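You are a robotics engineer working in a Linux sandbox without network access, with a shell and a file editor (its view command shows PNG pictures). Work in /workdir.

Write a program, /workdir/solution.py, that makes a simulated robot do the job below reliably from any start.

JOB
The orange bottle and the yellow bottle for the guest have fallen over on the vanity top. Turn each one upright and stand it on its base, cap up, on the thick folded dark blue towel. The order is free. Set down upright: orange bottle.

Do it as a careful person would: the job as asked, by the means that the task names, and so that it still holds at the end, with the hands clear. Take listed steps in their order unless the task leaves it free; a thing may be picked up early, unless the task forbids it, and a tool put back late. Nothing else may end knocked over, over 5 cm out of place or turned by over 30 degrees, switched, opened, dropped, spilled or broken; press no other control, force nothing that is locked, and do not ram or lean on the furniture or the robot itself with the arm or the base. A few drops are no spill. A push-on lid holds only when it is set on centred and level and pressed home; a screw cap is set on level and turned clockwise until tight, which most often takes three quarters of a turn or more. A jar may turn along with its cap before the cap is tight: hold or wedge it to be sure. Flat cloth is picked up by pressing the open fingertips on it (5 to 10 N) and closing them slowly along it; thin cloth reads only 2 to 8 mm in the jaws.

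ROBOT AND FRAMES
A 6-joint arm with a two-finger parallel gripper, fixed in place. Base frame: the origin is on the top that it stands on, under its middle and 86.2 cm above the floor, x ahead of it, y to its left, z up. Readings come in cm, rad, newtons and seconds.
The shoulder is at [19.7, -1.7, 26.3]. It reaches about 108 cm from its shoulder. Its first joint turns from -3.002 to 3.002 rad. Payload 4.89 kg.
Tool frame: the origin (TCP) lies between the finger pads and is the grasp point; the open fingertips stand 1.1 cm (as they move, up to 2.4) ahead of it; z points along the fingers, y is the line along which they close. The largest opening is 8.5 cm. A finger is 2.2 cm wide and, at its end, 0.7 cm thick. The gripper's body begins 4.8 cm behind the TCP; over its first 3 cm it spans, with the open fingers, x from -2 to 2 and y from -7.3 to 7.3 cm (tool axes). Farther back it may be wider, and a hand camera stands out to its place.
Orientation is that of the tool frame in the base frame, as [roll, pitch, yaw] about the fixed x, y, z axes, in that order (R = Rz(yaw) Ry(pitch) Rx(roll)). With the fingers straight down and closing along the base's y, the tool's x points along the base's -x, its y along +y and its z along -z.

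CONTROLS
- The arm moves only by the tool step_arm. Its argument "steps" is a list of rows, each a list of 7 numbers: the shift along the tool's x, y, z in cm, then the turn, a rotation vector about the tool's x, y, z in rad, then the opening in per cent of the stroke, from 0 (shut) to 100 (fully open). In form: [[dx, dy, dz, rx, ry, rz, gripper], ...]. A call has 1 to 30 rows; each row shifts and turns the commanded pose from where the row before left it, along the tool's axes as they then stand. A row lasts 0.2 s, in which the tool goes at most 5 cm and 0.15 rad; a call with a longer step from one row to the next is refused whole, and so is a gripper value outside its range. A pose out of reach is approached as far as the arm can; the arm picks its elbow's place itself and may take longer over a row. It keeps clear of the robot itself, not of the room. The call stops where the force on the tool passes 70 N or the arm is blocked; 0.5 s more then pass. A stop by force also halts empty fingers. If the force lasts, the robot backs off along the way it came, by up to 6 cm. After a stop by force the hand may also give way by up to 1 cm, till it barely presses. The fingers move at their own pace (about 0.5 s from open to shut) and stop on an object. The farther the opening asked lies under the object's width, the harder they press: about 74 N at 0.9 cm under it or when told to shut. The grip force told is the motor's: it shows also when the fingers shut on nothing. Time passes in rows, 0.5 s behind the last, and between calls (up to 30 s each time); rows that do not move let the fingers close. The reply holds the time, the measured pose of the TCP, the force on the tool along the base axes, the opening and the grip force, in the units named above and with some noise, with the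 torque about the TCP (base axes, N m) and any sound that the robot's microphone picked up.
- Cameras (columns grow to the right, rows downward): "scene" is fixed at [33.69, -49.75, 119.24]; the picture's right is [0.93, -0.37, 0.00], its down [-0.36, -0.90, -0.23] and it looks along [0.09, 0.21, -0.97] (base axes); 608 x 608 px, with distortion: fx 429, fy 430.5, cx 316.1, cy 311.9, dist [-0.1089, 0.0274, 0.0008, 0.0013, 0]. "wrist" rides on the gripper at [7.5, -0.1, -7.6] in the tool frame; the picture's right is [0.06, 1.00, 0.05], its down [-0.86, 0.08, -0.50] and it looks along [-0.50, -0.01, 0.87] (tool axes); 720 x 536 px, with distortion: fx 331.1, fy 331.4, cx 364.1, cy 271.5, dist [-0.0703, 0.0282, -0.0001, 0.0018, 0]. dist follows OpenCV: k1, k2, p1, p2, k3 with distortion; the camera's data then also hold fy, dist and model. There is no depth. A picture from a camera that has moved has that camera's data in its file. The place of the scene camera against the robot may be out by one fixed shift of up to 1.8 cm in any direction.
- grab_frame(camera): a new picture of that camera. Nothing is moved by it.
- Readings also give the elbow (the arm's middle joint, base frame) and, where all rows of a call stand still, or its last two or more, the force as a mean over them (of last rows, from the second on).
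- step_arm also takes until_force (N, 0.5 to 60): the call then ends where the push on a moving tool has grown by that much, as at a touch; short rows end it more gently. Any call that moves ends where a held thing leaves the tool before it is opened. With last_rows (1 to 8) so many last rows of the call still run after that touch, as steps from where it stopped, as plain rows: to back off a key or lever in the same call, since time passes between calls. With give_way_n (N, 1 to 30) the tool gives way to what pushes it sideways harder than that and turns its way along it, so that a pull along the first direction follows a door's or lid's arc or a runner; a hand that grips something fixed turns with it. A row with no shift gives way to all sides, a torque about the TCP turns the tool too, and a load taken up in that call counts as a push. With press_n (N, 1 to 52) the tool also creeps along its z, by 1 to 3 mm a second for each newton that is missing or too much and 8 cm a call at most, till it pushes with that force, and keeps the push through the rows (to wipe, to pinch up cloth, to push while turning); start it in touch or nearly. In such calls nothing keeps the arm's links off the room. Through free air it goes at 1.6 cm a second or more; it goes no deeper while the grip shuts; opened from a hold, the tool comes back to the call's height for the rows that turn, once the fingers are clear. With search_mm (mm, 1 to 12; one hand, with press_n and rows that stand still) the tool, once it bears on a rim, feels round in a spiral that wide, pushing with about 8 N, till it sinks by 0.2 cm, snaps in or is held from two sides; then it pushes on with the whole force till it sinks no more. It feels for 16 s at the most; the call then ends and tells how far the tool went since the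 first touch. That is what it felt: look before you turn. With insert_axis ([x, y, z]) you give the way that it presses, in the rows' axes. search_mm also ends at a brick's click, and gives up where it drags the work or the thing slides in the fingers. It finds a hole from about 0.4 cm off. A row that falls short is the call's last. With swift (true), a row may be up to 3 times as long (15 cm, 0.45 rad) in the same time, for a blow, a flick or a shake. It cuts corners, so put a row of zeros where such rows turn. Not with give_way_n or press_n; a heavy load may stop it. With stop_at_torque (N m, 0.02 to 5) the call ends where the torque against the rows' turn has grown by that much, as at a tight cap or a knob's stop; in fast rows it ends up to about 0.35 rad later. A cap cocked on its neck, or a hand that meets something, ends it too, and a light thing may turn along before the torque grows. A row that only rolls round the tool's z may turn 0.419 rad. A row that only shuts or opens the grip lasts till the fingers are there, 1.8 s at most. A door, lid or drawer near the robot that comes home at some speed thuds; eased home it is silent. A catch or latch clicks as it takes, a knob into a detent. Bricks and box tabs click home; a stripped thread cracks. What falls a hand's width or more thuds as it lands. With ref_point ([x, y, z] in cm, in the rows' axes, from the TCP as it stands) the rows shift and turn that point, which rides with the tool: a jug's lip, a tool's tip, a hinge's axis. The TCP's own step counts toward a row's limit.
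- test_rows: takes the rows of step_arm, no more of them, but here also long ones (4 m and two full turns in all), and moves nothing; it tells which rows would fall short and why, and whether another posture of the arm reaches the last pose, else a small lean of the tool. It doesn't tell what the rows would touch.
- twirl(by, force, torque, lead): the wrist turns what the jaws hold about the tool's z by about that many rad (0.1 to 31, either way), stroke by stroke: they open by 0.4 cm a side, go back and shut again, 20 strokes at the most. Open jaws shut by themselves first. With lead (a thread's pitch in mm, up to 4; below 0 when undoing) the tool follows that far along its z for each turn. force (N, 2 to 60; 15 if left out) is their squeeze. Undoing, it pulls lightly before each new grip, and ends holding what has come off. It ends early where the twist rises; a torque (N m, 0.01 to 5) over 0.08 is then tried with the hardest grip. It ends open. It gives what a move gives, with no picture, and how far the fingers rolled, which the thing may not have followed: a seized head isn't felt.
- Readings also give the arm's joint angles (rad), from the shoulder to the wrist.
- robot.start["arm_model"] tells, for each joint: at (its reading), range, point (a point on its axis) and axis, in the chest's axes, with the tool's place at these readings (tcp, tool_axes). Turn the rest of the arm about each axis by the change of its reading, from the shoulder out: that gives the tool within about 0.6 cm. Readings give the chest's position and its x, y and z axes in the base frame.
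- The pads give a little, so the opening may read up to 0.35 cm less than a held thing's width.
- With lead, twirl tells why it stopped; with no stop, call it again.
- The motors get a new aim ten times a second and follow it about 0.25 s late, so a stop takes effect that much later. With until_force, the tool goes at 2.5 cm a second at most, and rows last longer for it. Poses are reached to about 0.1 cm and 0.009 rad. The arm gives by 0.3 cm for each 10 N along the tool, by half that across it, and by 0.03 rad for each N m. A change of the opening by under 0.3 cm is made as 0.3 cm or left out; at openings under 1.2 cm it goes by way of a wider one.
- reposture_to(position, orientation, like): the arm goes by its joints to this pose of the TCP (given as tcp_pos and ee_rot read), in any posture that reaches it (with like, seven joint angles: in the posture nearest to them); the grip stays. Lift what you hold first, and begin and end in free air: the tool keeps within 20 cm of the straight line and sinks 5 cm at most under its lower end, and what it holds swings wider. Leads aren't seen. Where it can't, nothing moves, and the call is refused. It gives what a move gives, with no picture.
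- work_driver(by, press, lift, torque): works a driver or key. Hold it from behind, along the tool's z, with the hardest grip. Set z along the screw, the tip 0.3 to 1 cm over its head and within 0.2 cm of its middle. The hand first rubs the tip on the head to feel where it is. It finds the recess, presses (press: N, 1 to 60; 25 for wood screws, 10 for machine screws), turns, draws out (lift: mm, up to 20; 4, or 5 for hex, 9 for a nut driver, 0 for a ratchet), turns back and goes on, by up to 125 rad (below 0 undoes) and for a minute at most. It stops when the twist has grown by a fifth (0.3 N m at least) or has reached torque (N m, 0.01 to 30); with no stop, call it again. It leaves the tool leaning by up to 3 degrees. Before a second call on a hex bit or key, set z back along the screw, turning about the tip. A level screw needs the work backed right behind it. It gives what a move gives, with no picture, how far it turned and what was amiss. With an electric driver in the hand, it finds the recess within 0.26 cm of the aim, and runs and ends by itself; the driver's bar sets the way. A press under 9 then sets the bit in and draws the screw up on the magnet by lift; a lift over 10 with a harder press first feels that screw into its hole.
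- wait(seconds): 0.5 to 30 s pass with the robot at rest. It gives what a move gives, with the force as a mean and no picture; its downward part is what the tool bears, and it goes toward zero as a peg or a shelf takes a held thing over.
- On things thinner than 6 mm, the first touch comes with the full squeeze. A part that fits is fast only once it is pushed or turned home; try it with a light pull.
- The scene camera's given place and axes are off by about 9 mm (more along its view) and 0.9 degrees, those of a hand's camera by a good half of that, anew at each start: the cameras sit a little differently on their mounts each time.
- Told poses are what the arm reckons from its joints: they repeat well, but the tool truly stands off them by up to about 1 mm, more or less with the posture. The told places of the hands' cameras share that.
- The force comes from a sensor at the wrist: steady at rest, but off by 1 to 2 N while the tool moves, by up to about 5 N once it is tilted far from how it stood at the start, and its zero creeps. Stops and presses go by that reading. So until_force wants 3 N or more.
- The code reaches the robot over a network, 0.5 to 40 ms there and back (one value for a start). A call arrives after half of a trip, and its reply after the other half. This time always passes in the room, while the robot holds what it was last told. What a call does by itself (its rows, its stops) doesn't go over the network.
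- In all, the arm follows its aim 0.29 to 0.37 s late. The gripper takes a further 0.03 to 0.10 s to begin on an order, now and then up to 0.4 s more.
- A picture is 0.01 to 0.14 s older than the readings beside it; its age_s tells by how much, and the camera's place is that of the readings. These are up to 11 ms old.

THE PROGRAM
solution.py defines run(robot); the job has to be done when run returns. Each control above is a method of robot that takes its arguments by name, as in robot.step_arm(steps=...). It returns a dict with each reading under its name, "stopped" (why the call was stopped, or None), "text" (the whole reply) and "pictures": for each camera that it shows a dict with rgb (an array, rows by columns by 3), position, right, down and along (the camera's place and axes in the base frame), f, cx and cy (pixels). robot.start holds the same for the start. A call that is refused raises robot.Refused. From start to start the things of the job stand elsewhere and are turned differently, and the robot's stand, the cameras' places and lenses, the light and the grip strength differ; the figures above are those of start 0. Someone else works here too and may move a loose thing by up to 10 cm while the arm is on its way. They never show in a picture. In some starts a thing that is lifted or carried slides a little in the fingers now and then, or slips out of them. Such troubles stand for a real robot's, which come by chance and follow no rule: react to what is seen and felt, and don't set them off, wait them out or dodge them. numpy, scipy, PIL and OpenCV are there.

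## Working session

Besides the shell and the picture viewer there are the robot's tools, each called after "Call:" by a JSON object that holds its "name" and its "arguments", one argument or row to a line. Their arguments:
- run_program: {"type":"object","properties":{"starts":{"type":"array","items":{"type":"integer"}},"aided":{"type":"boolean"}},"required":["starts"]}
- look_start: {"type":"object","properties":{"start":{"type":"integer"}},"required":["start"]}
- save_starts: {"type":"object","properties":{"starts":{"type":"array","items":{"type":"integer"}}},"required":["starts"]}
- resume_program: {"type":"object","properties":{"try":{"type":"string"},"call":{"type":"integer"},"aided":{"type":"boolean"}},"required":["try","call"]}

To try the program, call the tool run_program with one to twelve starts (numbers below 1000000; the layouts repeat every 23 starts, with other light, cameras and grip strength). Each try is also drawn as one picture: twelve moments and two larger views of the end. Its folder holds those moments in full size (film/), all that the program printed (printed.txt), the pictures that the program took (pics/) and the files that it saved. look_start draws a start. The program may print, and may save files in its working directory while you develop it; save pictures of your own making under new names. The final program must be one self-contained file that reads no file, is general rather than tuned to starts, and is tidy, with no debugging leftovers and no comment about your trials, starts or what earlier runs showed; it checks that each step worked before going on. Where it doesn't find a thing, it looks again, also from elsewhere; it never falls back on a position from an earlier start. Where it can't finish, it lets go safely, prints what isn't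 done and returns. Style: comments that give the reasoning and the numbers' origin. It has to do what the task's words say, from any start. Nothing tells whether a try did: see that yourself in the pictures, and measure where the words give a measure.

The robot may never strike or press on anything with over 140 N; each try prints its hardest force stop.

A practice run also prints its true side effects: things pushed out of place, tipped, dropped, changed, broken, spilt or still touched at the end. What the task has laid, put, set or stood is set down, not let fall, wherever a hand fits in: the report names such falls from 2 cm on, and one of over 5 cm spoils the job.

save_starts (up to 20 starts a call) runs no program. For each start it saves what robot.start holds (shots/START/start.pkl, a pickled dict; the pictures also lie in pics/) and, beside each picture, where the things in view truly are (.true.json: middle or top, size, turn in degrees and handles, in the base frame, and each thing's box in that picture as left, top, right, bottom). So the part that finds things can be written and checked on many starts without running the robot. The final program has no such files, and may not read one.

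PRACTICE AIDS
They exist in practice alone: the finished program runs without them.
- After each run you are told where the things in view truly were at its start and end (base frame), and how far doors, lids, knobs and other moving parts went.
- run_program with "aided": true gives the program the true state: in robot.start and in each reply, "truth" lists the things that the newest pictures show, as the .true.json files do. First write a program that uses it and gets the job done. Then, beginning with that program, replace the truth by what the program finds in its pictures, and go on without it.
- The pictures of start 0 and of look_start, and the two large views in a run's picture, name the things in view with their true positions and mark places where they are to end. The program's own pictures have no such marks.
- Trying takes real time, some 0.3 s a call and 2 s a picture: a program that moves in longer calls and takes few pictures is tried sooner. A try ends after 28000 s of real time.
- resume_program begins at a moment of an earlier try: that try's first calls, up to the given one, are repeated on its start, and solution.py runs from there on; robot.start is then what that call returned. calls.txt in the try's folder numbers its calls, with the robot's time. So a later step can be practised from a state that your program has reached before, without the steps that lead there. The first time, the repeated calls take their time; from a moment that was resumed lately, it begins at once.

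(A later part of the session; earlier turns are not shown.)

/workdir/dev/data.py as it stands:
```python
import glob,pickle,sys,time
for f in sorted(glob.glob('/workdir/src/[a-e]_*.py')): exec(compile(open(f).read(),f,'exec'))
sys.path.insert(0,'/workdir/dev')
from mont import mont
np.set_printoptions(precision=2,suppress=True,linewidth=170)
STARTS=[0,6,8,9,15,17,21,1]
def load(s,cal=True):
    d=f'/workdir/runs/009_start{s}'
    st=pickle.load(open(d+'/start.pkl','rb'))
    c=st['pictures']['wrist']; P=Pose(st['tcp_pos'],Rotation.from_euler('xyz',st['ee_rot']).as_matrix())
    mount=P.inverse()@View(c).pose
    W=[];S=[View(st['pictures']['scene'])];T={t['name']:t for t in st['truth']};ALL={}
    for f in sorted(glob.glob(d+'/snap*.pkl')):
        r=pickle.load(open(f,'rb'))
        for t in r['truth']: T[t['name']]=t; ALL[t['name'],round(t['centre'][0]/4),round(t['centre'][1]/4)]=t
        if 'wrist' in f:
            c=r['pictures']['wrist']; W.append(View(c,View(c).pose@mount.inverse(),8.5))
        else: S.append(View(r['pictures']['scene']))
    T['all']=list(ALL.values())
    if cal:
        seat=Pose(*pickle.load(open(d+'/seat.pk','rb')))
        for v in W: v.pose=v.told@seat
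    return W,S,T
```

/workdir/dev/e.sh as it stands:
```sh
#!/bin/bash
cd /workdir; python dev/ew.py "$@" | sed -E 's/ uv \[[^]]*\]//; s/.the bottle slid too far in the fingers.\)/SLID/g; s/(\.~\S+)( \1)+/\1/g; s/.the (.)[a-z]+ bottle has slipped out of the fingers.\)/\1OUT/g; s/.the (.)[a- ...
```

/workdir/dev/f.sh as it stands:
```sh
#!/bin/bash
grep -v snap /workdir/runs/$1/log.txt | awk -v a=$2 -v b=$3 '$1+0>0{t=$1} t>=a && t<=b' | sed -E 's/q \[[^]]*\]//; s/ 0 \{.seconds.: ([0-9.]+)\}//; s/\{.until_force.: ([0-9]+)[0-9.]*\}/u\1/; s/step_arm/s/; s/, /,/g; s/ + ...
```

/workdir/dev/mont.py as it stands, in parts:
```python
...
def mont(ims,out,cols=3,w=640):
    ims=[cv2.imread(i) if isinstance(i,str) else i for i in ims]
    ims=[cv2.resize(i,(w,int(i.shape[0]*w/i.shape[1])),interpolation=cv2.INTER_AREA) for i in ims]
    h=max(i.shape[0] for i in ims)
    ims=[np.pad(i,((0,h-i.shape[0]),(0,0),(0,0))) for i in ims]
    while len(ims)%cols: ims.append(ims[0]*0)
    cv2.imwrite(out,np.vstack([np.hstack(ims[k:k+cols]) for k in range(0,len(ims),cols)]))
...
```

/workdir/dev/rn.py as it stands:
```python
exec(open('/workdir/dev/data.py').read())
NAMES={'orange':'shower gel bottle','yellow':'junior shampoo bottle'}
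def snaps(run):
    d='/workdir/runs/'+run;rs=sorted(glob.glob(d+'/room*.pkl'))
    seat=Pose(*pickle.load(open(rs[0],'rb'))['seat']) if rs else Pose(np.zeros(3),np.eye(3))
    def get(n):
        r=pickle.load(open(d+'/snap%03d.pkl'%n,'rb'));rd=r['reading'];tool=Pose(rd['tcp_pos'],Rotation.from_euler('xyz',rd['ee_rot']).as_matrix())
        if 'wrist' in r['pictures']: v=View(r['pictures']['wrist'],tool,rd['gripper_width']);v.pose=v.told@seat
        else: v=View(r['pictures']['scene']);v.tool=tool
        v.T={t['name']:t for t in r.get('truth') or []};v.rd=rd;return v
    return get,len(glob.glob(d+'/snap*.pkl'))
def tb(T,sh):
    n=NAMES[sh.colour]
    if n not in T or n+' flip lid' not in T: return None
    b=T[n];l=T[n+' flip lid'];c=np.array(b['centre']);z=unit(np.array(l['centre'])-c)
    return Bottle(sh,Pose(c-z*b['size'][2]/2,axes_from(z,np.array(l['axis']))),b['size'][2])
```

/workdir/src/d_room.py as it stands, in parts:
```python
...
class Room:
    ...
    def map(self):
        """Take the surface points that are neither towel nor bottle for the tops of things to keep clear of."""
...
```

Call:
{"name": "run_program", "arguments": {
  "starts": [2300,1032,3009,3010,3011,3012,3013,3014,3015,3016]
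}}

```text
start 2300: the program ran to its end; ended at 1007 s after 606 calls; force stops 0; side effects: shower gel on the floor; picture: runs/056_start2300/film.png
truly, at the start (base frame, cm): shower gel bottle middle [57.6, -10.2, 3.3], turned 97.0 degrees; folded hand towel middle [81.9, 4.5, 2.5]; junior shampoo bottle middle [17.6, -21.0, 2.1], turned -18.0 degrees; scrubbing brush middle [35.9, -13.0, 4.3], turned 91.0 degrees; box of gauze pads middle [36.4, 8.7, 5.4], turned 86.0 degrees; shower gel bottle flip lid middle [67.2, -9.5, 3.3], turned to -0.0 degrees (shut 0.0, open 150.0)
truly, at the end (base frame, cm): shower gel bottle middle [32.0, 61.7, -89.5], turned 75.0 degrees; folded hand towel middle [82.1, 4.4, 2.0]; junior shampoo bottle middle [83.6, 7.0, 13.1], turned 148.0 degrees; box of gauze pads middle [36.4, 8.7, 5.4], turned 86.0 degrees; scrubbing brush middle [35.9, -13.0, 4.3], turned 91.0 degrees
truly, parts that move: shower gel bottle flip lid turns from 0 (shut) to 150 (open) degrees: -0 at the start, -0 to -0 on the way, -0 at the end; left mirror door turns from 0 (shut) to 105 (open) degrees: 0 at the start, 0 to 0 on the way, 0 at the end; junior shampoo bottle flip lid turns from 0 (shut) to 150 (open) degrees: 0 at the start, 0 to 0 on the way, -0 at the end; hair dryer switch slides from 0 (shut) to 19 (open) mm: 0.3 at the start, 0.3 to 0.3 on the way, 0.3 at the end; right mirror door turns from 0 (shut) to 105 (open) degrees: 0 at the start, 0 to 0 on the way, 0 at the end; toothbrush button slides from 0 (shut) to 2 (open) mm: -0 at the start, -0 to -0 on the way, -0 at the end; top left vanity drawer slides from 0 (shut) to 654 (open) mm: 0 at the start, 0 to 0 on the way, 0 at the end; spray bottle trigger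 turns from 0 (shut) to 20 (open) degrees: -0 at the start, -0 to -0 on the way, -0 at the end
Not done: the orange bottle was not seen to stand on the towel (it or the towel was not found).

start 1032: the program ran to its end; ended at 1998 s after 1021 calls; force stops 0; side effects: none; picture: runs/056_start1032/film.png
truly, at the start (base frame, cm): shower gel bottle middle [44.2, -8.7, 3.0], turned -85.0 degrees; folded hand towel middle [76.1, -0.1, 2.2]; junior shampoo bottle middle [10.5, -18.3, 12.0], turned -18.0 degrees; lid middle [45.3, 10.1, 13.7], turned 99.0 degrees; hair spray can middle [45.3, 10.1, 7.3], turned 99.0 degrees
truly, at the end (base frame, cm): shower gel bottle middle [76.0, -1.7, 10.9], turned 51.0 degrees; folded hand towel middle [76.2, -0.1, 1.9]; junior shampoo bottle middle [79.3, 2.7, 11.6], turned 141.0 degrees; junior shampoo bottle flip lid middle [80.1, 2.4, 21.3], turned to -0.0 degrees (shut 0.0, open 150.0); shower gel bottle flip lid middle [76.7, -1.0, 19.6], turned to -0.0 degrees (shut 0.0, open 150.0); lid middle [45.4, 10.1, 13.7], turned 98.0 degrees; hair spray can middle [45.4, 10.1, 7.3], turned 98.0 degrees
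truly, parts that move: left mirror door turns from 0 (shut) to 105 (open) degrees: 0 at the start, 0 to 0 on the way, 0 at the end; spray bottle trigger turns from 0 (shut) to 20 (open) degrees: -0 at the start, -0 to -0 on the way, -0 at the end; soap pump slides from 0 (shut) to 13 (open) mm: -0 at the start, -0 to -0 on the way, -0 at the end; shower gel bottle flip lid turns from 0 (shut) to 150 (open) degrees: 0 at the start, 0 to 0 on the way, -0 at the end; right mirror door turns from 0 (shut) to 105 (open) degrees: 0 at the start, 0 to 0 on the way, 0 at the end; junior shampoo bottle flip lid turns from 0 (shut) to 150 (open) degrees: 0 at the start, 0 to 150 on the way, -0 at the end; hair dryer switch slides from 0 (shut) to 17 (open) mm: -0 at the start, -0 to -0 on the way, -0 at the end; top left vanity drawer slides from 0 (shut) to 594 (open) mm: 0 at the start, 0 to 0 on the way, 0 at the end

start 3009: the program ran to its end; ended at 311 s after 173 calls; force stops 0; side effects: none; picture: runs/056_start3009/film.png
truly, at the start (base frame, cm): shower gel bottle middle [9.9, -62.9, 2.9], turned -4.0 degrees; folded hand towel middle [5.9, -30.0, 1.9]; junior shampoo bottle middle [21.1, -100.6, 17.9], turned 86.0 degrees; shower gel bottle flip lid middle [10.2, -53.2, 2.8], turned to 0.0 degrees (shut 0.0, open 150.0); face cloth middle [33.0, -42.5, -0.3], its own corners [[46.9, -58.2, -0.2], [48.7, -29.2, -0.2], [19.4, -27.4, -0.3], [18.2, -56.5, -0.2]], 100% lying open; scrubbing brush middle [11.8, -78.6, 3.7], turned 177.0 degrees; wide-tooth comb middle [46.3, -63.9, -0.2], turned 87.0 degrees; bath salts lid middle [56.6, -44.3, 7.6], turned 57.0 degrees
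truly, at the end (base frame, cm): shower gel bottle middle [6.2, -35.0, 11.4], turned 109.0 degrees; folded hand towel middle [5.9, -30.0, 1.5]; junior shampoo bottle middle [4.4, -29.2, 12.3], turned 19.0 degrees; shower gel bottle flip lid middle [6.1, -34.5, 21.0], turned to -0.0 degrees (shut 0.0, open 150.0); junior shampoo bottle flip lid middle [3.9, -29.8, 23.0], turned to -0.0 degrees (shut 0.0, open 150.0)
truly, parts that move: shower gel bottle flip lid turns from 0 (shut) to 150 (open) degrees: 0 at the start, 0 to 0 on the way, -0 at the end; junior shampoo bottle flip lid turns from 0 (shut) to 150 (open) degrees: -0 at the start, -0 to -0 on the way, -0 at the end; right mirror door turns from 0 (shut) to 105 (open) degrees: 0 at the start, 0 to 0 on the way, 0 at the end; hair dryer switch slides from 0 (shut) to 19 (open) mm: -0 at the start, -0 to -0 on the way, -0 at the end; top left vanity drawer slides from 0 (shut) to 634 (open) mm: 0 at the start, 0 to 0 on the way, 0 at the end; top right vanity drawer slides from 0 (shut) to 634 (open) mm: 0 at the start, 0 to 0 on the way, 0 at the end; toothbrush button slides from 0 (shut) to 2 (open) mm: -0 at the start, -0 to -0 on the way, -0 at the end; left mirror door turns from 0 (shut) to 105 (open) degrees: 0 at the start, 0 to 0 on the way, 0 at the end

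start 3010: the program ran to its end; ended at 313 s after 169 calls; force stops 0; side effects: none; picture: runs/056_start3010/film.png
truly, at the start (base frame, cm): shower gel bottle middle [61.4, -40.8, 3.1], turned 51.0 degrees; folded hand towel middle [26.9, -20.3, 2.3]; junior shampoo bottle middle [94.7, -53.2, 17.4], turned 138.0 degrees; soap pump middle [82.9, -34.3, 18.0], slid to -0.0 (shut 0.0, open 1.3); shower gel bottle flip lid middle [54.2, -35.4, 3.1], turned to 0.0 degrees (shut 0.0, open 150.0); right mirror door middle [87.8, -13.3, 64.7], turned to 0.0 degrees (shut 0.0, open 105.0); face cloth middle [57.6, -9.3, 0.1], its own corners [[77.6, -8.3, 1.1], [57.0, 10.7, 0.2], [38.0, -10.5, 0.1], [59.4, -28.8, 0.3]], 100% lying open; left mirror door middle [59.7, 12.2, 64.7], turned to 0.0 degrees (shut 0.0, open 105.0)
truly, at the end (base frame, cm): shower gel bottle middle [26.3, -22.3, 11.4], turned 91.0 degrees; folded hand towel middle [26.9, -20.3, 2.0]; junior shampoo bottle middle [26.5, -16.7, 12.3], turned 1.0 degrees; junior shampoo bottle flip lid middle [26.6, -16.9, 22.4], turned to -0.0 degrees (shut 0.0, open 150.0); shower gel bottle flip lid middle [26.0, -22.0, 20.4], turned to -0.0 degrees (shut 0.0, open 150.0); measuring jug middle [36.7, 3.9, 7.1], turned 10.0 degrees; face cloth middle [57.6, -9.3, 0.1], its own corners [[77.6, -8.3, 1.1], [57.0, 10.7, 0.2], [38.0, -10.5, 0.1], [59.4, -28.8, 0.3]], 100% lying open; sponge middle [19.7, 9.8, 1.4]
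truly, parts that move: soap pump slides from 0 (shut) to 13 (open) mm: -0 at the start, -0 to -0 on the way, -0 at the end; shower gel bottle flip lid turns from 0 (shut) to 150 (open) degrees: 0 at the start, 0 to 0 on the way, -0 at the end; right mirror door turns from 0 (shut) to 105 (open) degrees: 0 at the start, 0 to 0 on the way, 0 at the end; left mirror door turns from 0 (shut) to 105 (open) degrees: 0 at the start, 0 to 0 on the way, 0 at the end; junior shampoo bottle flip lid turns from 0 (shut) to 150 (open) degrees: -0 at the start, -0 to -0 on the way, -0 at the end; hair dryer switch slides from 0 (shut) to 18 (open) mm: -0 at the start, -0 to -0 on the way, -0 at the end; top left vanity drawer slides from 0 (shut) to 615 (open) mm: 0 at the start, 0 to 0 on the way, 0 at the end; top right vanity drawer slides from 0 (shut) to 615 (open) mm: 0 at the start, 0 to 0 on the way, 0 at the end

start 3011: the program ran to its end; ended at 380 s after 205 calls; force stops 0; side effects: none; picture: runs/056_start3011/film.png
truly, at the start (base frame, cm): shower gel bottle middle [56.4, 16.1, 3.5], turned 96.0 degrees; folded hand towel middle [39.1, 3.2, 2.3]; junior shampoo bottle middle [100.2, 35.1, 19.6], turned -174.0 degrees; cream cleanser flip lid middle [64.5, 45.3, 22.3], turned to -0.0 degrees (shut 0.0, open 150.0); shower gel bottle flip lid middle [45.7, 14.7, 3.4], turned to 0.0 degrees (shut 0.0, open 150.0)
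truly, at the end (base frame, cm): shower gel bottle middle [41.8, 4.1, 12.8], turned -168.0 degrees; folded hand towel middle [39.0, 3.2, 1.9]; junior shampoo bottle middle [35.5, 2.8, 14.0], turned -76.0 degrees; junior shampoo bottle flip lid middle [36.2, 2.7, 25.9], turned to -0.0 degrees (shut 0.0, open 150.0); shower gel bottle flip lid middle [42.2, 4.4, 23.5], turned to -0.0 degrees (shut 0.0, open 150.0)
truly, parts that move: cream cleanser flip lid turns from 0 (shut) to 150 (open) degrees: -0 at the start, -0 to -0 on the way, -0 at the end; shower gel bottle flip lid turns from 0 (shut) to 150 (open) degrees: 0 at the start, 0 to 0.7 on the way, -0 at the end; junior shampoo bottle flip lid turns from 0 (shut) to 150 (open) degrees: -0 at the start, -0 to -0 on the way, -0 at the end; top left vanity drawer slides from 0 (shut) to 664 (open) mm: 0 at the start, 0 to 0 on the way, 0 at the end; second left vanity drawer slides from 0 (shut) to 664 (open) mm: 0 at the start, 0 to 0 on the way, 0 at the end; hair dryer switch slides from 0 (shut) to 19 (open) mm: -0 at the start, -0 to -0 on the way, -0 at the end; toothbrush button slides from 0 (shut) to 2 (open) mm: -0 at the start, -0 to -0 on the way, -0 at the end; top right vanity drawer slides from 0 (shut) to 664 (open) mm: 0 at the start, 0 to 0 on the way, 0 at the end

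start 3012: the program ran to its end; ended at 544 s after 273 calls; force stops 0; side effects: none; picture: runs/056_start3012/film.png
truly, at the start (base frame, cm): shower gel bottle middle [51.8, 15.1, 2.0], turned -156.0 degrees; folded hand towel middle [39.3, -0.6, 2.1]; junior shampoo bottle middle [95.2, 18.1, 18.3], turned 175.0 degrees; left mirror door middle [24.7, 50.2, 67.4], turned to 0.0 degrees (shut 0.0, open 105.0); right mirror door middle [64.1, 46.9, 67.4], turned to 0.0 degrees (shut 0.0, open 105.0); bath salts lid middle [34.4, 53.9, 7.9], turned 142.0 degrees; bath salts jar middle [34.4, 53.9, 4.0], turned 142.0 degrees; shower gel bottle flip lid middle [47.8, 24.1, 2.2], turned to 0.0 degrees (shut 0.0, open 150.0); face cloth middle [36.7, 31.4, -0.1], its own corners [[52.2, 44.6, -0.3], [23.4, 47.2, 0.0], [21.6, 17.5, -0.1], [49.9, 17.9, -0.3]], 98% lying open
truly, at the end (base frame, cm): shower gel bottle middle [40.8, 1.6, 11.6], turned -127.0 degrees; folded hand towel middle [39.2, -0.6, 1.7]; junior shampoo bottle middle [37.3, -3.3, 12.7], turned 142.0 degrees; junior shampoo bottle flip lid middle [38.1, -2.5, 23.6], turned to -0.0 degrees (shut 0.0, open 150.0); shower gel bottle flip lid middle [41.0, 1.9, 21.5], turned to -0.0 degrees (shut 0.0, open 150.0)
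truly, parts that move: left mirror door turns from 0 (shut) to 105 (open) degrees: 0 at the start, 0 to 0 on the way, 0 at the end; right mirror door turns from 0 (shut) to 105 (open) degrees: 0 at the start, 0 to 0 on the way, 0 at the end; shower gel bottle flip lid turns from 0 (shut) to 150 (open) degrees: 0 at the start, 0 to 0.1 on the way, -0 at the end; junior shampoo bottle flip lid turns from 0 (shut) to 150 (open) degrees: -0 at the start, -0 to 12.3 on the way, -0 at the end; top left vanity drawer slides from 0 (shut) to 643 (open) mm: 0 at the start, 0 to 0 on the way, 0 at the end; hair dryer switch slides from 0 (shut) to 19 (open) mm: -0 at the start, -0 to -0 on the way, -0 at the end; top right vanity drawer slides from 0 (shut) to 643 (open) mm: 0 at the start, 0 to 0 on the way, 0 at the end; toothbrush button slides from 0 (shut) to 2 (open) mm: -0 at the start, -0 to -0 on the way, -0 at the end

start 3013: the program ran to its end; ended at 351 s after 191 calls; force stops 0; side effects: none; picture: runs/056_start3013/film.png
truly, at the start (base frame, cm): shower gel bottle middle [43.8, -29.8, 3.1], turned 53.0 degrees; folded hand towel middle [17.4, -22.4, 2.3]; junior shampoo bottle middle [81.6, -48.3, 17.5], turned 136.0 degrees; junior shampoo bottle flip lid middle [81.7, -48.2, 27.5], turned to -0.0 degrees (shut 0.0, open 150.0); scrubbing brush middle [61.3, -42.9, 4.0], turned -122.0 degrees; shower gel bottle flip lid middle [36.4, -24.6, 3.1], turned to 0.0 degrees (shut 0.0, open 150.0)
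truly, at the end (base frame, cm): shower gel bottle middle [21.6, -28.2, 11.4], turned -76.0 degrees; folded hand towel middle [17.4, -22.4, 2.0]; junior shampoo bottle middle [20.1, -22.5, 12.1], turned 13.0 degrees; junior shampoo bottle flip lid middle [20.1, -22.8, 22.2], turned to -0.0 degrees (shut 0.0, open 150.0); shower gel bottle flip lid middle [21.8, -27.6, 20.4], turned to -0.0 degrees (shut 0.0, open 150.0); measuring jug middle [23.0, 10.4, 7.1], turned -62.0 degrees; face cloth middle [46.3, -2.9, 0.2], its own corners [[66.1, -2.9, 1.2], [46.5, 17.0, 0.3], [26.6, -3.4, 0.1], [47.3, -22.6, 0.3]], 100% lying open; spray bottle trigger middle [34.0, 29.0, 22.4], turned to -0.0 degrees (shut 0.0, open 20.0)
truly, parts that move: junior shampoo bottle flip lid turns from 0 (shut) to 150 (open) degrees: -0 at the start, -0 to -0 on the way, -0 at the end; shower gel bottle flip lid turns from 0 (shut) to 150 (open) degrees: 0 at the start, 0 to 0 on the way, -0 at the end; hair dryer switch slides from 0 (shut) to 18 (open) mm: -0 at the start, -0 to -0 on the way, -0 at the end; right mirror door turns from 0 (shut) to 105 (open) degrees: 0 at the start, 0 to 0 on the way, 0 at the end; toothbrush button slides from 0 (shut) to 2 (open) mm: -0 at the start, -0 to -0 on the way, -0 at the end; spray bottle trigger turns from 0 (shut) to 20 (open) degrees: -0 at the start, -0 to -0 on the way, -0 at the end

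start 3014: the program ran to its end; ended at 669 s after 326 calls; force stops 0; side effects: none; picture: runs/056_start3014/film.png
truly, at the start (base frame, cm): shower gel bottle middle [61.9, 16.4, 3.0], turned 93.0 degrees; folded hand towel middle [39.2, 5.9, 2.0]; junior shampoo bottle middle [98.0, 31.3, 17.5], turned -177.0 degrees; left mirror door middle [28.7, 51.8, 62.8], turned to 0.0 degrees (shut 0.0, open 105.0); spray bottle trigger middle [11.0, 47.8, 21.5], turned to -0.0 degrees (shut 0.0, open 20.0); measuring jug middle [16.9, 29.7, 6.6], turned 54.0 degrees; bath salts lid middle [36.3, 58.7, 7.3], turned -139.0 degrees; face cloth middle [42.1, 35.7, -0.1], its own corners [[55.2, 50.0, 0.9], [28.0, 49.0, 0.0], [29.5, 21.2, -0.2], [56.9, 23.5, 0.0]], 100% lying open; right mirror door middle [65.6, 53.8, 62.8], turned to 0.0 degrees (shut 0.0, open 105.0); spray bottle middle [12.1, 51.2, 12.7], turned 73.0 degrees; bath salts jar middle [36.3, 58.7, 3.7], turned -139.0 degrees; lid middle [24.4, 59.5, 4.2], turned 36.0 degrees
truly, at the end (base frame, cm): shower gel bottle middle [39.9, 8.7, 11.6], turned 85.0 degrees; folded hand towel middle [39.2, 5.9, 1.6]; junior shampoo bottle middle [38.9, 2.7, 12.5], turned 166.0 degrees; junior shampoo bottle flip lid middle [39.0, 3.3, 23.2], turned to -0.0 degrees (shut 0.0, open 150.0); shower gel bottle flip lid middle [39.5, 8.2, 21.2], turned to -0.0 degrees (shut 0.0, open 150.0)
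truly, parts that move: left mirror door turns from 0 (shut) to 105 (open) degrees: 0 at the start, 0 to 0 on the way, 0 at the end; spray bottle trigger turns from 0 (shut) to 20 (open) degrees: -0 at the start, -0 to -0 on the way, -0 at the end; right mirror door turns from 0 (shut) to 105 (open) degrees: 0 at the start, 0 to 0 on the way, 0 at the end; junior shampoo bottle flip lid turns from 0 (shut) to 150 (open) degrees: -0 at the start, -0 to -0 on the way, -0 at the end; shower gel bottle flip lid turns from 0 (shut) to 150 (open) degrees: 0 at the start, 0 to 150 on the way, -0 at the end; hair dryer switch slides from 0 (shut) to 18 (open) mm: -0 at the start, -0 to -0 on the way, -0 at the end; toothbrush button slides from 0 (shut) to 1 (open) mm: -0 at the start, -0 to -0 on the way, -0 at the end

start 3015: the program ran to its end; ended at 326 s after 168 calls; force stops 0; side effects: none; picture: runs/056_start3015/film.png
truly, at the start (base frame, cm): shower gel bottle middle [61.1, 17.3, 2.9], turned -75.0 degrees; folded hand towel middle [38.9, 0.6, 1.9]; junior shampoo bottle middle [100.4, 35.1, 18.7], turned -174.0 degrees; left mirror door middle [22.6, 53.3, 69.2], turned to 0.0 degrees (shut 0.0, open 105.0); cream cleanser flip lid middle [71.8, 35.4, 21.9], turned to -0.0 degrees (shut 0.0, open 150.0); face cloth middle [38.4, 36.3, -0.4], its own corners [[51.8, 53.6, -0.4], [21.9, 50.1, -0.3], [25.4, 19.6, -0.4], [55.6, 23.7, -0.3]], 100% lying open; bath salts lid middle [29.4, 59.0, 7.9], turned 143.0 degrees; spray bottle trigger middle [3.4, 47.8, 23.5], turned to -0.0 degrees (shut 0.0, open 20.0); right mirror door middle [63.2, 57.9, 69.2], turned to 0.0 degrees (shut 0.0, open 105.0); shower gel bottle flip lid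 middle [51.1, 15.1, 2.9], turned to -0.0 degrees (shut 0.0, open 150.0)
truly, at the end (base frame, cm): shower gel bottle middle [40.0, 4.0, 11.9], turned -128.0 degrees; folded hand towel middle [38.9, 0.5, 1.5]; junior shampoo bottle middle [36.0, -1.1, 12.9], turned -40.0 degrees; junior shampoo bottle flip lid middle [36.3, -0.3, 24.2], turned to -0.0 degrees (shut 0.0, open 150.0); shower gel bottle flip lid middle [39.5, 3.9, 22.1], turned to -0.0 degrees (shut 0.0, open 150.0)
truly, parts that move: left mirror door turns from 0 (shut) to 105 (open) degrees: 0 at the start, 0 to 0 on the way, 0 at the end; cream cleanser flip lid turns from 0 (shut) to 150 (open) degrees: -0 at the start, -0 to -0 on the way, -0 at the end; spray bottle trigger turns from 0 (shut) to 20 (open) degrees: -0 at the start, -0 to -0 on the way, -0 at the end; right mirror door turns from 0 (shut) to 105 (open) degrees: 0 at the start, 0 to 0 on the way, 0 at the end; shower gel bottle flip lid turns from 0 (shut) to 150 (open) degrees: -0 at the start, -0 to -0 on the way, -0 at the end; junior shampoo bottle flip lid turns from 0 (shut) to 150 (open) degrees: -0 at the start, -0 to -0 on the way, -0 at the end; hair dryer switch slides from 0 (shut) to 19 (open) mm: -0 at the start, -0 to -0 on the way, -0 at the end; toothbrush button slides from 0 (shut) to 2 (open) mm: -0 at the start, -0 to -0 on the way, -0 at the end

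start 3016: the program ran to its end; ended at 312 s after 166 calls; force stops 0; side effects: none; picture: runs/056_start3016/film.png
truly, at the start (base frame, cm): shower gel bottle middle [59.5, 20.4, 2.3], turned -78.0 degrees; folded hand towel middle [36.6, 4.9, 2.5]; junior shampoo bottle middle [103.1, 32.7, 18.5], turned -177.0 degrees; left mirror door middle [32.0, 53.5, 64.9], turned to 0.0 degrees (shut 0.0, open 105.0); bath salts lid middle [45.9, 60.1, 8.0], turned 151.0 degrees; measuring jug middle [21.2, 32.2, 7.2], turned -8.0 degrees; face cloth middle [45.8, 37.0, 0.3], its own corners [[59.1, 52.1, 0.9], [31.2, 50.5, 0.4], [32.9, 22.1, 0.3], [61.0, 24.4, 0.4]], 100% lying open; spray bottle middle [14.9, 52.8, 13.5], turned 73.0 degrees; bath salts jar middle [45.9, 60.1, 4.2], turned 151.0 degrees; lid middle [26.0, 61.9, 4.8], turned -21.0 degrees; shower gel bottle flip lid middle [49.8, 18.3, 2.4], turned to 0.0 degrees (shut 0.0, open 150.0); right mirror door middle [69.8, 55.7, 64.9], turned to 0.0 degrees (shut 0.0, open 105.0); body butter jar middle [26.0, 61.9, 2.4], turned -21.0 degrees
truly, at the end (base frame, cm): shower gel bottle middle [39.5, 4.0, 12.4], turned -10.0 degrees; folded hand towel middle [36.5, 4.9, 2.1]; junior shampoo bottle middle [33.4, 5.0, 13.3], turned -98.0 degrees; junior shampoo bottle flip lid middle [34.1, 4.7, 24.3], turned to -0.0 degrees (shut 0.0, open 150.0); shower gel bottle flip lid middle [39.1, 3.9, 22.3], turned to -0.0 degrees (shut 0.0, open 150.0); measuring jug middle [21.2, 32.2, 7.2], turned -8.0 degrees; spray bottle trigger middle [13.9, 49.3, 22.5], turned to -0.0 degrees (shut 0.0, open 20.0); face cloth middle [45.8, 37.0, 0.3], its own corners [[59.1, 52.1, 0.9],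 [31.2, 50.5, 0.4], [32.9, 22.1, 0.3], [61.0, 24.4, 0.4]], 100% lying open
truly, parts that move: left mirror door turns from 0 (shut) to 105 (open) degrees: 0 at the start, 0 to 0 on the way, 0 at the end; shower gel bottle flip lid turns from 0 (shut) to 150 (open) degrees: 0 at the start, 0 to 0 on the way, -0 at the end; right mirror door turns from 0 (shut) to 105 (open) degrees: 0 at the start, 0 to 0 on the way, 0 at the end; junior shampoo bottle flip lid turns from 0 (shut) to 150 (open) degrees: -0 at the start, -0 to -0 on the way, -0 at the end; hair dryer switch slides from 0 (shut) to 18 (open) mm: -0 at the start, -0 to -0 on the way, -0 at the end; toothbrush button slides from 0 (shut) to 2 (open) mm: -0 at the start, -0 to -0 on the way, -0 at the end; top left vanity drawer slides from 0 (shut) to 615 (open) mm: 0 at the start, 0 to 0 on the way, 0 at the end; spray bottle trigger turns from 0 (shut) to 20 (open) degrees: -0 at the start, -0 to -0 on the way, -0 at the end
```

```bash
cd /workdir && cp -r src tmp/src_056; dev/e.sh 056_start2300 056_start1032 056_start3011 056_start3012 056_start3013 056_start3014 | cut -c1-210
```

```text
== 056_start2300 
 36.2 2.85 t-20 h.34 s0.0 c+ w7.7 !!72.2 yGONE R 
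 97.9 1.93 t-30 h.42 s0.4 c+ w7.8 . . . on_top OK 
 168.6 1.71 t30 h.42 s0.0 c- w7.8 . . . on_top OK 
 225.3 0.17 t20 h.42 s0.8 c+ w4.0 . (-0.1,0.2,0.1,-0.7) on_top OK 
 283.4 0.26 t20 h.67 s-0.4 c+ w4.5 . . . . LOOK first OK 
 378.9 1.05 t40 h.67 s0.0 c+ w4.1 . (1,-0,-0.1) LOOK None None second OK None None None 
 607.3 2.92 t40 h.42 s1.6 c- w7.7 . . . on_top OK None None None 
 791.0 1.08 t40 h.67 s0.0 c+ w4.5 . . . . LOOK None first OK None None None
== 056_start1032 
 36.6 1.54 t-10 h.42 s1.2 c+ w7.1 . !!88.2 'as the bottle now sits in the fingers, the arm has no room to set (-0.1,-0.8,12.1) put_down OK R 
 155.9 0.74 t10 h.42 s0.4 c+ w7.0 (0.2,-0,0) on_top OK 
 229.4 0.48 t40 h.54 s0.8 c+ w3.7 . (0.5,-0,14.8) (0.9,0.1,15.2) on_top OK 
 300.2 0.48 t20 h.67 s-0.8 c+ w4.1 (2.2,0,-0.2) LEFT !!327.8 yOUT R 
 389.3 1.03 t-30 h.42 s1.2 c+ w7.1 . LEFT !!425.9 yOUT R 
 487.2 0.55 t-20 h.42 s0.4 c+ w7.0 . . . on_top OK 
 545.0 1.02 t40 h.42 s0.8 c- w7.1 . . . on_top OK LOOK shut_lid OK 
 648.2 0.55 t30 h.67 s-0.8 c+ w4.1 (1.7,0.5,-0.1) LEFT (7.5,1.5,-0) LOOK first OK 
 761.5 1.14 t0 h.42 s0.8 c- w7.0 . !!794.4 'as the bottle now sits in the fingers, the arm has no room to set put_down OK R 
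 826.5 1.12 t0 h.42 s0.8 c- w7.0 . !!847.8 'as the bottle now sits in the fingers, the arm has no room to set put_down OK R 
 880.0 1.09 t0 h.42 s0.8 c- w7.0 . !!900.4 'as the bottle now sits in the fingers, the arm has no room to set put_down OK R 
 933.2 1.19 t0 h.42 s0.4 c- w7.0 . !!954.7 'as the bottle now sits in the fingers, the arm has no room to set put_down OK R 
 988.8 1.14 t0 h.42 s0.4 c- w7.0 . !!1010.9 'as the bottle now sits in the fingers, the arm has no room to set put_down OK R 
 1044.0 3.60 t30 h.42 s1.2 c- w7.0 (0,0,0,4) (0.1,0.3,1.3,1.8) on_top OK LOOK shut_lid OK 
 1229.3 1.83 t50 h.67 s0.8 c+ w4.1 (0.1,0,0) LEFT !!1259.8 yOUT R 
 1317.1 0.93 t10 h.60 s0.4 c+ w4.1 . (0,0.2,0) on_top OK LOOK shut_lid OK 
 1424.1 0.27 t20 h.67 s-0.8 c+ w4.1 . LEFT !!1451.5 yOUT R 
 1511.2 4.63 t50 h.34 s1.6 c- w7.0 (0,0,0,-10.8) (0.4,0.2,-0.3,-6.9) on_top OK LOOK shut_lid OK 
 1688.1 0.28 t20 h.67 s-0.8 c+ w4.1 . . . . LOOK first OK 
 1791.2 1.55 t40 h.67 s0.0 c- w4.1 . . . . LOOK first OK 
 1892.2 0.66 t30 h.67 s-0.8 c+ w3.7 . . . . LOOK second OK
== 056_start3011 
 34.4 0.08 t10 h.42 s0.4 c+ w4.4 . (10.2,0.6,-0) (10.8,-0.1,-0.1) !!123.8 oGONE R LOOK shut_lid OK 
 184.8 1.14 t30 h.72 s-0.4 c- w5.0 . (0.2,0.5,-0.9) LOOK first OK 
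 288.4 0.02 t0 h.67 s-0.4 c+ w4.7 . (-0.2,0.4,0) LOOK second OK
== 056_start3012 
 40.5 0.66 t40 h.48 s0.4 c- w7.0 . . . on_top OK 
 130.1 0.85 t20 h.72 s-0.4 c- w4.6 (3.3,-1.1,-0.4,-1.5) (5.3,-0.6,-0.4,-1.8) LOOK first OK 
 242.1 0.32 t20 h.67 s0.0 c+ w4.6 . (0.4,0.9,-0.9) on_top OK LOOK shut_lid OK 
 345.8 0.26 t15 h.72 s-0.4 c+ w4.6 (2.3,0,-0.5) (3.1,-0.1,-0.5) LOOK first OK 
 444.1 0.07 t10 h.67 s-0.8 c+ w4.2 . (0.2,0.5,0.2) LOOK second OK
== 056_start3013 
 37.8 0.01 t10 h.42 s0.0 c+ w3.7 !!71.5 oGONE R 
 92.6 0.03 t15 h.42 s0.4 c+ w6.2 . . . on_top OK 
 152.1 1.55 t40 h.67 s0.0 c- w4.2 . . . . LOOK first OK 
 259.0 0.02 t5 h.67 s-0.8 c+ w3.9 . . . . LOOK second OK
== 056_start3014 
 36.5 0.03 t10 h.42 s0.4 c+ w4.0 . (-0.2,0.1,0.7) on_top OK 
 113.0 0.96 t25 h.72 s-0.8 c- w4.5 (3.1,1.1,-0.4,-7) (3.2,1.1,-4.2,-7.7) LOOK first OK 
 220.3 0.03 t5 h.67 s-0.4 c+ w4.4 . (0.2,0.6,0.5) (0.8,0.6,0.5,0.9) LOOK first OK 
 326.1 0.06 t10 h.67 s-0.8 c+ w4.1 . LEFT !!352.9 oOUT R LOOK LOOK shut_lid OK 
 556.7 3.08 t40 h.67 s1.6 c+ w4.2 . . . (5.6,0.1,-0) LOOK second OK
```

```bash
cd /workdir && grep -v "test" runs/056_start2300/log.txt | awk '($1>375 && $1<470) || /^   +[oy]\(/' | sed -E 's/ q \[[^]]*\]//; s/step_arm/s/' | cut -c1-150 | tail -n +4 | head -62; cat dev/f.sh
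```

```text
         o(58,-10,3) lean 91.1 L 18.0
 375.6     #187 wait 0 {'seconds': 0.5} [85.36, 7.87, 41.09] F [0.78, -0.01, 0.58] w 8.51 0.10  
 375.6     snap 45 wrist
 377.9     #189 s 7  [80.07, 18.37, 36.55] F [1.9, 0.0, 1.8] w 8.51 0.10  
 378.9     #190 wait 0 {'seconds': 0.5} [80.08, 18.35, 36.55] F [1.98, -0.1, 1.61] w 8.51 0.10  
 378.9     snap 46 wrist
 378.9 look_round table -0.05 towel (81.8,4.2,5.4)(24.0,17.7) None 
         y(85,2,13) lean 3.9 L 20.0 
         o(50,-15,9) lean 0.9 L 18.0
 378.9 stand_first (18s) DONE
 378.9 choose cost 1.05 tilt40.0 h0.670 s0.00 cam+1 w 4.17 uv [-1.73  1.69] yaw 134.97
 385.8     #195 s 14  [56.28, -16.06, 17.36] F [1.0, 2.5, 0.9] w 8.51 0.10  
 386.8     #196 wait 0 {'seconds': 0.5} [56.3, -16.04, 17.35] F [1.07, 2.6, 1.02] w 8.51 0.10  
 386.8     snap 47 wrist
 386.8 confirm o(50,-15,9) lean 0.4 L 18.2
 391.3     #198 s 18 {'until_force': 7} [49.68, -14.73, 11.87] F [1.6, 2.1, 1.2] w 8.51 0.10  
 392.3     #199 wait 0 {'seconds': 0.5} [49.69, -14.73, 11.89] F [1.72, 1.96, 0.96] w 8.51 0.00  
 394.0     #200 s 3  [49.7, -14.7, 11.9] F [1.92, 1.56, 2.69] w 4.25 93.10  
 394.0     snap 48 wrist
 394.0 close_on tilt39.2 h0.662 s-0.05 cam+1 o(50,-15,9) lean 0.3 L 18.2
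 396.3     #202 s 7  [49.77, -14.7, 15.87] F [2.0, 1.7, -0.9] w 4.25 92.80  
 397.3     #203 wait 0 {'seconds': 0.5} [49.77, -14.7, 15.86] F [1.88, 1.62, -1.17] w 4.25 93.60  
 397.3     snap 49 wrist
 397.3 check_hold (2s) in_hand slip(0.0,0.0,0.0) tilt39.2 h0.662 s-0.05 cam+1 o(50,-15,13) lean 1.1 L 18.2
 406.5     #205 s 30  [73.23, 4.87, 26.83] F [1.6, -0.6, 0.2] w 4.25 92.70  
 408.1     #206 s 5  [76.33, 7.5, 24.23] F [1.4, -0.3, -0.7] w 4.25 93.10  
 409.2     #207 wait 0 {'seconds': 0.5} [76.34, 7.47, 24.3] F [1.41, -0.41, -0.74] w 4.25 93.50  
 409.2     snap 50 wrist
 409.2 check_hold (2s) in_hand slip(1.0,-0.0,-0.1) tilt39.3 h0.715 s-0.05 cam+1 o(76,7,20) lean 0.3 L 18.2
 413.1     #209 s 3 {'until_force': 15} [78.31, 6.29, 25.24] F [0.3, 0.1, -1.0] w 4.25 92.90  
 414.1     #210 wait 0 {'seconds': 0.5} [78.31, 6.29, 25.24] F [0.39, 0.07, -1.03] w 4.25 92.50  
 414.1     snap 51 wrist
 414.1 check_hold (2s) in_hand slip(1.0,-0.0,-0.1) tilt39.3 h0.715 s-0.05 cam+1 o(78,6,21) lean 0.3 L 18.2
 417.4     #212 wait 0 {'seconds': 0.5} [78.31, 6.29, 25.24] F [0.37, 0.05, -1.04] w 4.25 92.90  
 424.1     #213 s 30 {'until_force': 10.129999999999999} [79.69, 5.43, 14.3] F [0.0, 0.7, 8.2] w 4.25 92.50  
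 425.5     #214 s 7 {'until_force': 10.129999999999999} [79.7, 5.55, 14.17] F [0.1, 0.5, 8.5] w 4.25 93.20  stopped in row 5: the force on the tool ch
 426.5     #215 wait 0 {'seconds': 0.5} [79.7, 5.55, 14.17] F [0.0, 0.45, 8.47] w 4.25 93.20  
 426.5     snap 52 wrist
 426.5 check_hold (2s) in_hand slip(1.0,-0.0,-0.1) tilt39.3 h0.715 s-0.05 cam+1 o(80,6,10) lean 0.4 L 18.2
 430.3     #217 s 4  [79.69, 5.51, 14.59] F [0.5, 0.1, 3.4] w 4.25 92.80  
 431.3     #218 wait 0 {'seconds': 0.5} [79.69, 5.5, 14.59] F [0.42, 0.11, 3.35] w 4.25 92.60  
 432.4     #219 s 2  [79.68, 5.46, 14.85] F [0.4, -0.2, 1.4] w 4.25 92.40  
 433.4     #220 wait 0 {'seconds': 0.5} [79.68, 5.46, 14.86] F [0.27, -0.32, 1.27] w 4.25 93.10  
 434.9     #221 s 3  [79.69, 5.47, 14.87] F [0.66, -0.24, 0.62] w 4.73 0.10  
 437.1     #222 s 8 {'until_force': 6} [80.49, 5.02, 16.08] F [0.8, -0.2, -0.5] w 4.73 0.00  
 439.0     #223 s 6  [80.38, 5.08, 16.07] F [0.8, -0.8, -0.8] w 4.73 0.50  
 441.0     #224 wait 0 {'seconds': 1.5} [80.38, 5.08, 16.07] F [0.7, -0.82, -0.69] w 4.73 0.10  
 442.2     #225 s 3  [80.38, 5.08, 16.04] F [0.66, -0.83, -0.41] w 4.99 0.00  
 444.1     #226 s 6  [80.22, 5.17, 16.03] F [1.1, -0.7, -0.8] w 4.99 0.10  
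 446.1     #227 wait 0 {'seconds': 1.5} [80.22, 5.17, 16.03] F [0.96, -0.68, -0.71] w 4.99 0.20  
 447.4     #228 s 3  [80.23, 5.17, 16.09] F [1.03, -0.74, -0.92] w 5.39 0.10  
 449.4     #229 wait 0 {'seconds': 1.5} [80.23, 5.17, 16.09] F [1.03, -0.74, -0.92] w 5.39 0.10  
 449.4     snap 53 wrist
 451.0     #231 s 3  [80.24, 5.17, 16.07] F [0.95, -0.69, -0.58] w 6.40 0.10  
 455.1     #232 s 17  [79.54, 5.62, 16.1] F [0.9, -0.6, -0.2] w 6.40 1.00  
 457.1     #233 wait 0 {'seconds': 1.5} [79.54, 5.61, 16.1] F [0.9, -0.53, -0.08] w 6.40 0.00  
 457.1     snap 54 wrist
 458.7     #235 s 3  [79.46, 5.57, 16.06] F [0.85, -0.17, -0.13] w 7.33 0.10  
 461.3     #236 s 10  [74.17, 8.75, 21.22] F [0.9, -0.8, 0.5] w 7.33 0.00   ('heard', 'thud')
 462.8     #237 s 3  [74.17, 8.76, 21.22] F [0.94, -0.71, 0.47] w 8.51 0.00  
 467.7     #238 s 21  [77.25, 19.74, 36.13] F [2.4, 0.2, 1.8] w 8.51 0.00  
 468.7     #239 wait 0 {'seconds': 0.5} [77.25, 19.73, 36.14] F [2.39, 0.22, 1.57] w 8.51 0.10  
#!/bin/bash
grep -v snap /workdir/runs/$1/log.txt | awk -v a=$2 -v b=$3 '$1+0>0{t=$1} t>=a && t<=b' | sed -E 's/q \[[^]]*\]//; s/ 0 \{.seconds.: ([0-9.]+)\}//; s/\{.until_force.: ([0-9]+)[0-9.]*\}/u\1/; s/step_arm/s/; s/, /,/g; s/ +/ /g' | cut -c1-${4:-170}
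```

```bash
cd /workdir && cat > dev/v.py <<'E'
exec(open('/workdir/dev/rn.py').read())
get,n=snaps(sys.argv[1]);ks=list(map(int,sys.argv[2].split(',')))
mont([get(k).rgb[...,::-1] for k in ks],'/workdir/tmp/a.png',int(sys.argv[3]) if len(sys.argv)>3 else 3,int(sys.argv[4]) if len(sys.argv)>4 else 450)
E
python dev/v.py 056_start2300 51,52,53,54,55,57
```

```text
(no output)
```

View /workdir/tmp/a.png

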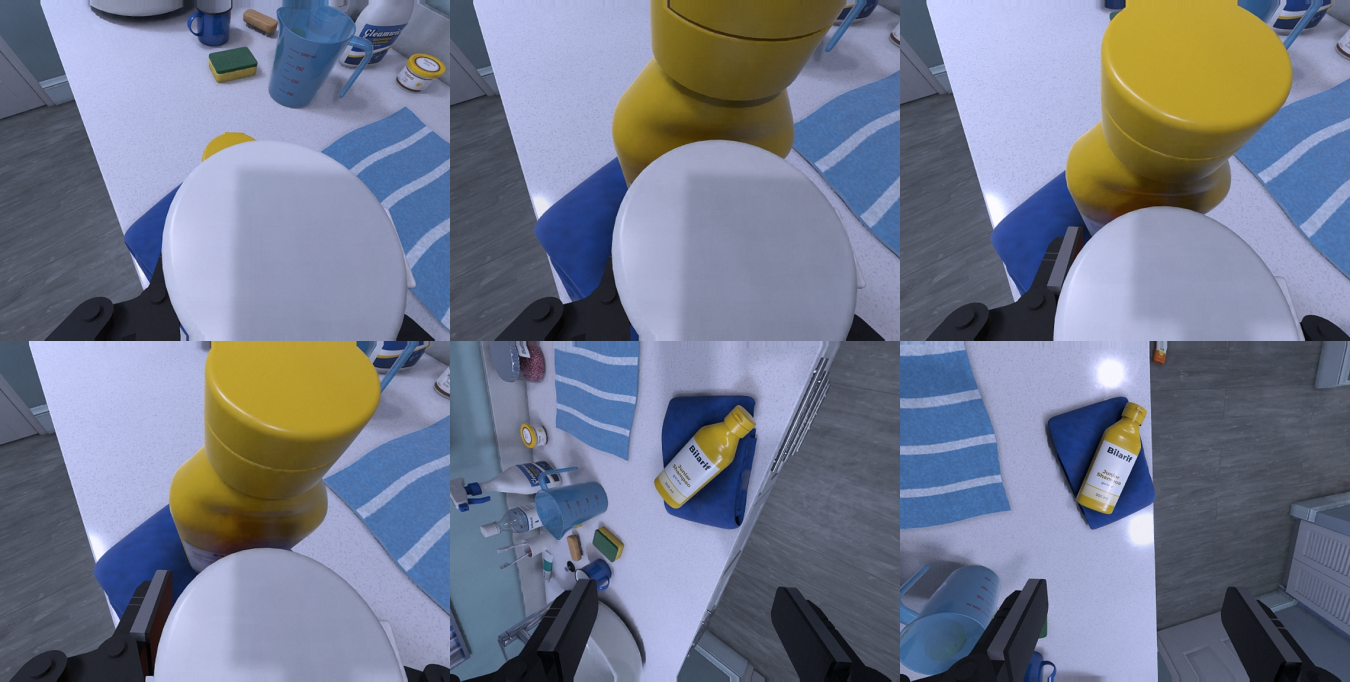

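```bash
cd /workdir && sed -n 114,285p src/c_bottle.py
```

```text
    def __init__(self, shape, pose, length):
        self.shape, self.pose, self.length = shape, pose, length

    @property
    def axis(self):
        return self.pose.R[:, 2]

    @property
    def lean(self):
        return np.arccos(np.clip(self.axis[2], -1, 1))

    @property
    def middle(self):
        return self.on_axis(0.5)

    def on_axis(self, height):
        return self.pose.p + self.axis * height * self.length

    def at(self, pose):
        return Bottle(self.shape, pose, self.length)

    def points(self):
        return self.pose.apply(self.shape.rings * self.length)

    def balls(self):
        """Balls (x, y, z, radius) that fill the bottle, in its own frame."""
        body = [(x, 0, h, 0.115) for x in (-0.08, 0.08) for h in np.linspace(0.08, 0.7, 6)]
        return np.array(body + [(0, 0, h, 0.115) for h in (0.83, 0.96)]) * self.length

    def widths(self, heights):
        """Its width and its thickness between pads at these heights; a pad reaches about 1.3 to either side."""
        pads = np.add.outer([-1.3, 0, 1.3], heights) / self.length
        return 2 * self.length * self.shape.section(np.clip(pads, 0, self.shape.top)).max(0).T[:2]

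    def gap_to(self, other):
        """How far foot or cap are from those of another pose of this bottle."""
        return max(np.linalg.norm(self.on_axis(h) - other.on_axis(h)) for h in (0, 1))

    def silhouette(self, view, margin=0.0):
        """Mask of the pixels that the bottle covers, grown by a margin."""
        uv, depth = view.project(self.pose.apply(self.shape.rings * self.length + margin * self.shape.normals))
        mask = np.zeros(view.clear.shape, np.uint8)
        for k in np.nonzero(np.minimum(depth[1:].max(1), depth[:-1].max(1)) > 0.5)[0]:
            cv2.fillConvexPoly(mask, cv2.convexHull(uv[k:k + 2][depth[k:k + 2] > 0.5].round().astype(np.int32)), 1)
        return mask

    def outline(self, view):
        """Points where the colour should end in a view, with the outward direction in the picture."""
        shape, points = self.shape, self.points()
        normals = shape.normals @ self.pose.R.T
        facing = (normals * unit(view.pose.p - points)).sum(2)
        places, ways = [], []
        for along in (0, 1):  # the contour runs where the surface turns away from the camera
            ahead = [np.roll(a, -1, along) for a in (facing, points, normals, shape.coloured)]
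            crossed = (facing * ahead[0] < 0) & shape.coloured & ahead[3]
            crossed[-1] = False
            part = (facing[crossed] / (facing[crossed] - ahead[0][crossed]))[:, None]
            places.append(points[crossed] * (1 - part) + ahead[1][crossed] * part)
            ways.append(normals[crossed] * (1 - part) + ahead[2][crossed] * part)
        contour = sum(map(len, places))
        border = self.pose.apply(shape.borders[:, 0] * self.length)
        shown = ((shape.borders[:, 1] @ self.pose.R.T) * unit(view.pose.p - border)).sum(1) > 0
        places = np.concatenate(places + [border[shown]])
        ways = np.concatenate(ways + [shape.borders[shown, 2] @ self.pose.R.T])
        uv, depth = view.project(places)
        outward = unit(view.project(places + 0.01 * ways)[0] - uv)
        hidden = (view.sample(self.silhouette(view), uv + 2.5 * outward) > 0.5) & (np.arange(len(uv)) < contour)
        # A strip of colour under 5 pixels wide, as beside a label, is lost in the blur.
        apart = uv[None] - uv[:, None]
        inward, sideways = -(apart * outward[:, None]).sum(2), (apart * outward[:, None, ::-1]) @ [1, -1]
        spacing = 0.03 * self.length * view.K[0, 0] / np.maximum(depth, 1)[:, None]
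        thin = ((outward @ outward.T < -0.5) & (np.abs(inward) < 5) & (np.abs(sideways) < spacing)).any(1)
        keep = view.shows(uv + 3 * outward, depth) & view.shows(uv - 3 * outward, depth) & ~hidden & ~thin
        return places[keep], uv[keep], depth[keep], outward[keep]

    def misses(self, view, reach):
        """The outline, and how many pixels outward of it the colour really ends (NaN: not within reach cm)."""
        places, uv, depth, outward = self.outline(view)
        span = np.clip(reach * view.K[0, 0] / depth, 2.0, 90.0)
        steps = np.linspace(-1, 1, 31) * span[:, None]
        along = uv[:, None] + steps[..., None] * outward[:, None]
        colour = view.sample(view.colour(self.shape.colour), along) - 0.5
        ends = (colour[:, :-1] > 0) & (colour[:, 1:] <= 0) & view.shows(along[:, 1:], depth[:, None])
        k = np.where(ends, np.abs(steps[:, :-1] + steps[:, 1:]), np.inf).argmin(1)
        rows = np.arange(len(k))
        inside, outside = colour[rows, k], colour[rows, k + 1]
        miss = steps[rows, k] + inside / np.maximum(inside - outside, 1e-6) * span / 15
        return places, uv, depth, outward, np.where(ends.any(1), miss, np.nan)

    def match(self, views, within=0.25):
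        """The part of the outline that these views confirm."""
        found = [hit for view in views for hit in np.isfinite(self.misses(view, within)[-1])]
        return sum(found) / (len(found) + 5)

    def overlap(self, views):
        return overlaps(self.shape.colour, self.shape.fine_skin,
                        self.middle[None], self.pose.R[None], np.array([self.length]), views)[0]

    def fitted(self, views, spread, reaches=(1.5, 1.0, 1.0) + FINE):
        """The pose and length near these that best fit the outline to the views.

        spread tells how far off they may be: shift, turn and the length's relative error.
        """
        trust = np.diag(1 / np.array(spread))
        bottle = self
        for reach in reaches:
            drift = np.concatenate([bottle.middle - self.middle, turn_vector(bottle.pose.R @ self.pose.R.T),
                                    [np.log(bottle.length / self.length)]])
            rows, values = [trust], [-trust @ drift]
            for view in views:
                places, uv, depth, outward, miss = bottle.misses(view, reach)
                # A point's shift along this direction is what moves the outline outward.
                flat = view.local_rays(uv)[:, :2]
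                across = np.column_stack([outward, -(outward * flat).sum(1)]) @ view.pose.R.T
                pixel = depth / view.K[0, 0]
                error = 2 * np.hypot(0.7 * pixel, 0.04)  # doubled, as neighbours err alike
                weight = 1 / error / np.sqrt(1 + (miss * pixel / np.maximum(0.3 * reach, pixel)) ** 2)
                arm = places - bottle.middle
                found = np.isfinite(miss)
                rows.append((np.column_stack([across, np.cross(arm, across), (arm * across).sum(1)])
                             * weight[:, None])[found])
                values.append((miss * pixel * weight)[found])
            step = np.linalg.lstsq(np.concatenate(rows), np.concatenate(values), rcond=None)[0]
            R, length = turn(step[3:6]) @ bottle.pose.R, bottle.length * np.exp(np.clip(step[6], -0.2, 0.2))
            bottle = Bottle(self.shape, Pose(bottle.middle + step[:3], R).backed(length / 2), length)
        return bottle

    def confirmed(self, views):
        """This bottle as the views show it, or None if it is not about where it was."""
        seen = self.fitted(views, NEAR)
        return seen if seen.gap_to(self) < 2.0 and seen.match(views) > FAIR_MATCH else None

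    def traced(self, view, reach=0.4):
        """This bottle, outlined by just the edges that this view shows, so that even a small move of it is seen."""
        _, uv, depth, outward, miss = self.misses(view, reach)
        places = view.pose.apply(view.local_rays(uv + miss[:, None] * outward) * depth[:, None])
        marks = np.stack([(places - self.pose.p) / self.length, unit(view.pose.p - places),
                          outward @ view.pose.R.T[:2]], axis=1)
        shape = copy.copy(self.shape)
        shape.coloured, shape.borders = np.zeros_like(shape.coloured), marks[np.isfinite(miss)] @ self.pose.R
        return Bottle(shape, self.pose, self.length)


def overlaps(colour, skin, middles, axes, lengths, views):
    """For many guessed bottles: how much of their colour the views confirm, less what they deny (cm2 a view)."""
    places, areas = skin
    points = middles[:, None] + (places - 0.5 * UP) @ axes.transpose(0, 2, 1) * lengths[:, None, None]
    areas = areas @ axes.transpose(0, 2, 1) * lengths[:, None, None] ** 2
    total = np.zeros(len(middles))
    for view in views:
        uv, _ = view.project(points)
        vote = view.sample((2 * view.colour(colour).astype(np.int8) - 1) * view.clear, uv)
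        total += (vote * np.maximum((areas * unit(view.pose.p - points)).sum(2), 0)).sum(1)
    return total / len(views)


def colour_clumps(colour, views, grid):
    """The largest clumps of grid points that have this colour in most of the views showing them."""
    shown, coloured = np.zeros(grid.shape[:3]), np.zeros(grid.shape[:3])
    for view in views:
        uv, depth = view.project(grid)
        shows = view.shows(uv, depth)
        shown += shows
        coloured += shows * view.sample(cv2.dilate(view.colour(colour), np.ones((5, 5), np.uint8)), uv)
    clumps, count = ndimage.label((coloured > 1.5) & (coloured > 0.7 * shown), np.ones((3, 3, 3)))
    weights = ndimage.sum(coloured ** 2, clumps, np.arange(1, count + 1))
    return [grid[clumps == k + 1] for k in np.argsort(-weights)[:5]]


def nearest_views(views, place, count):
    seeing = [view for view in views if view.shows(*view.project(place[None]))[0]]
```

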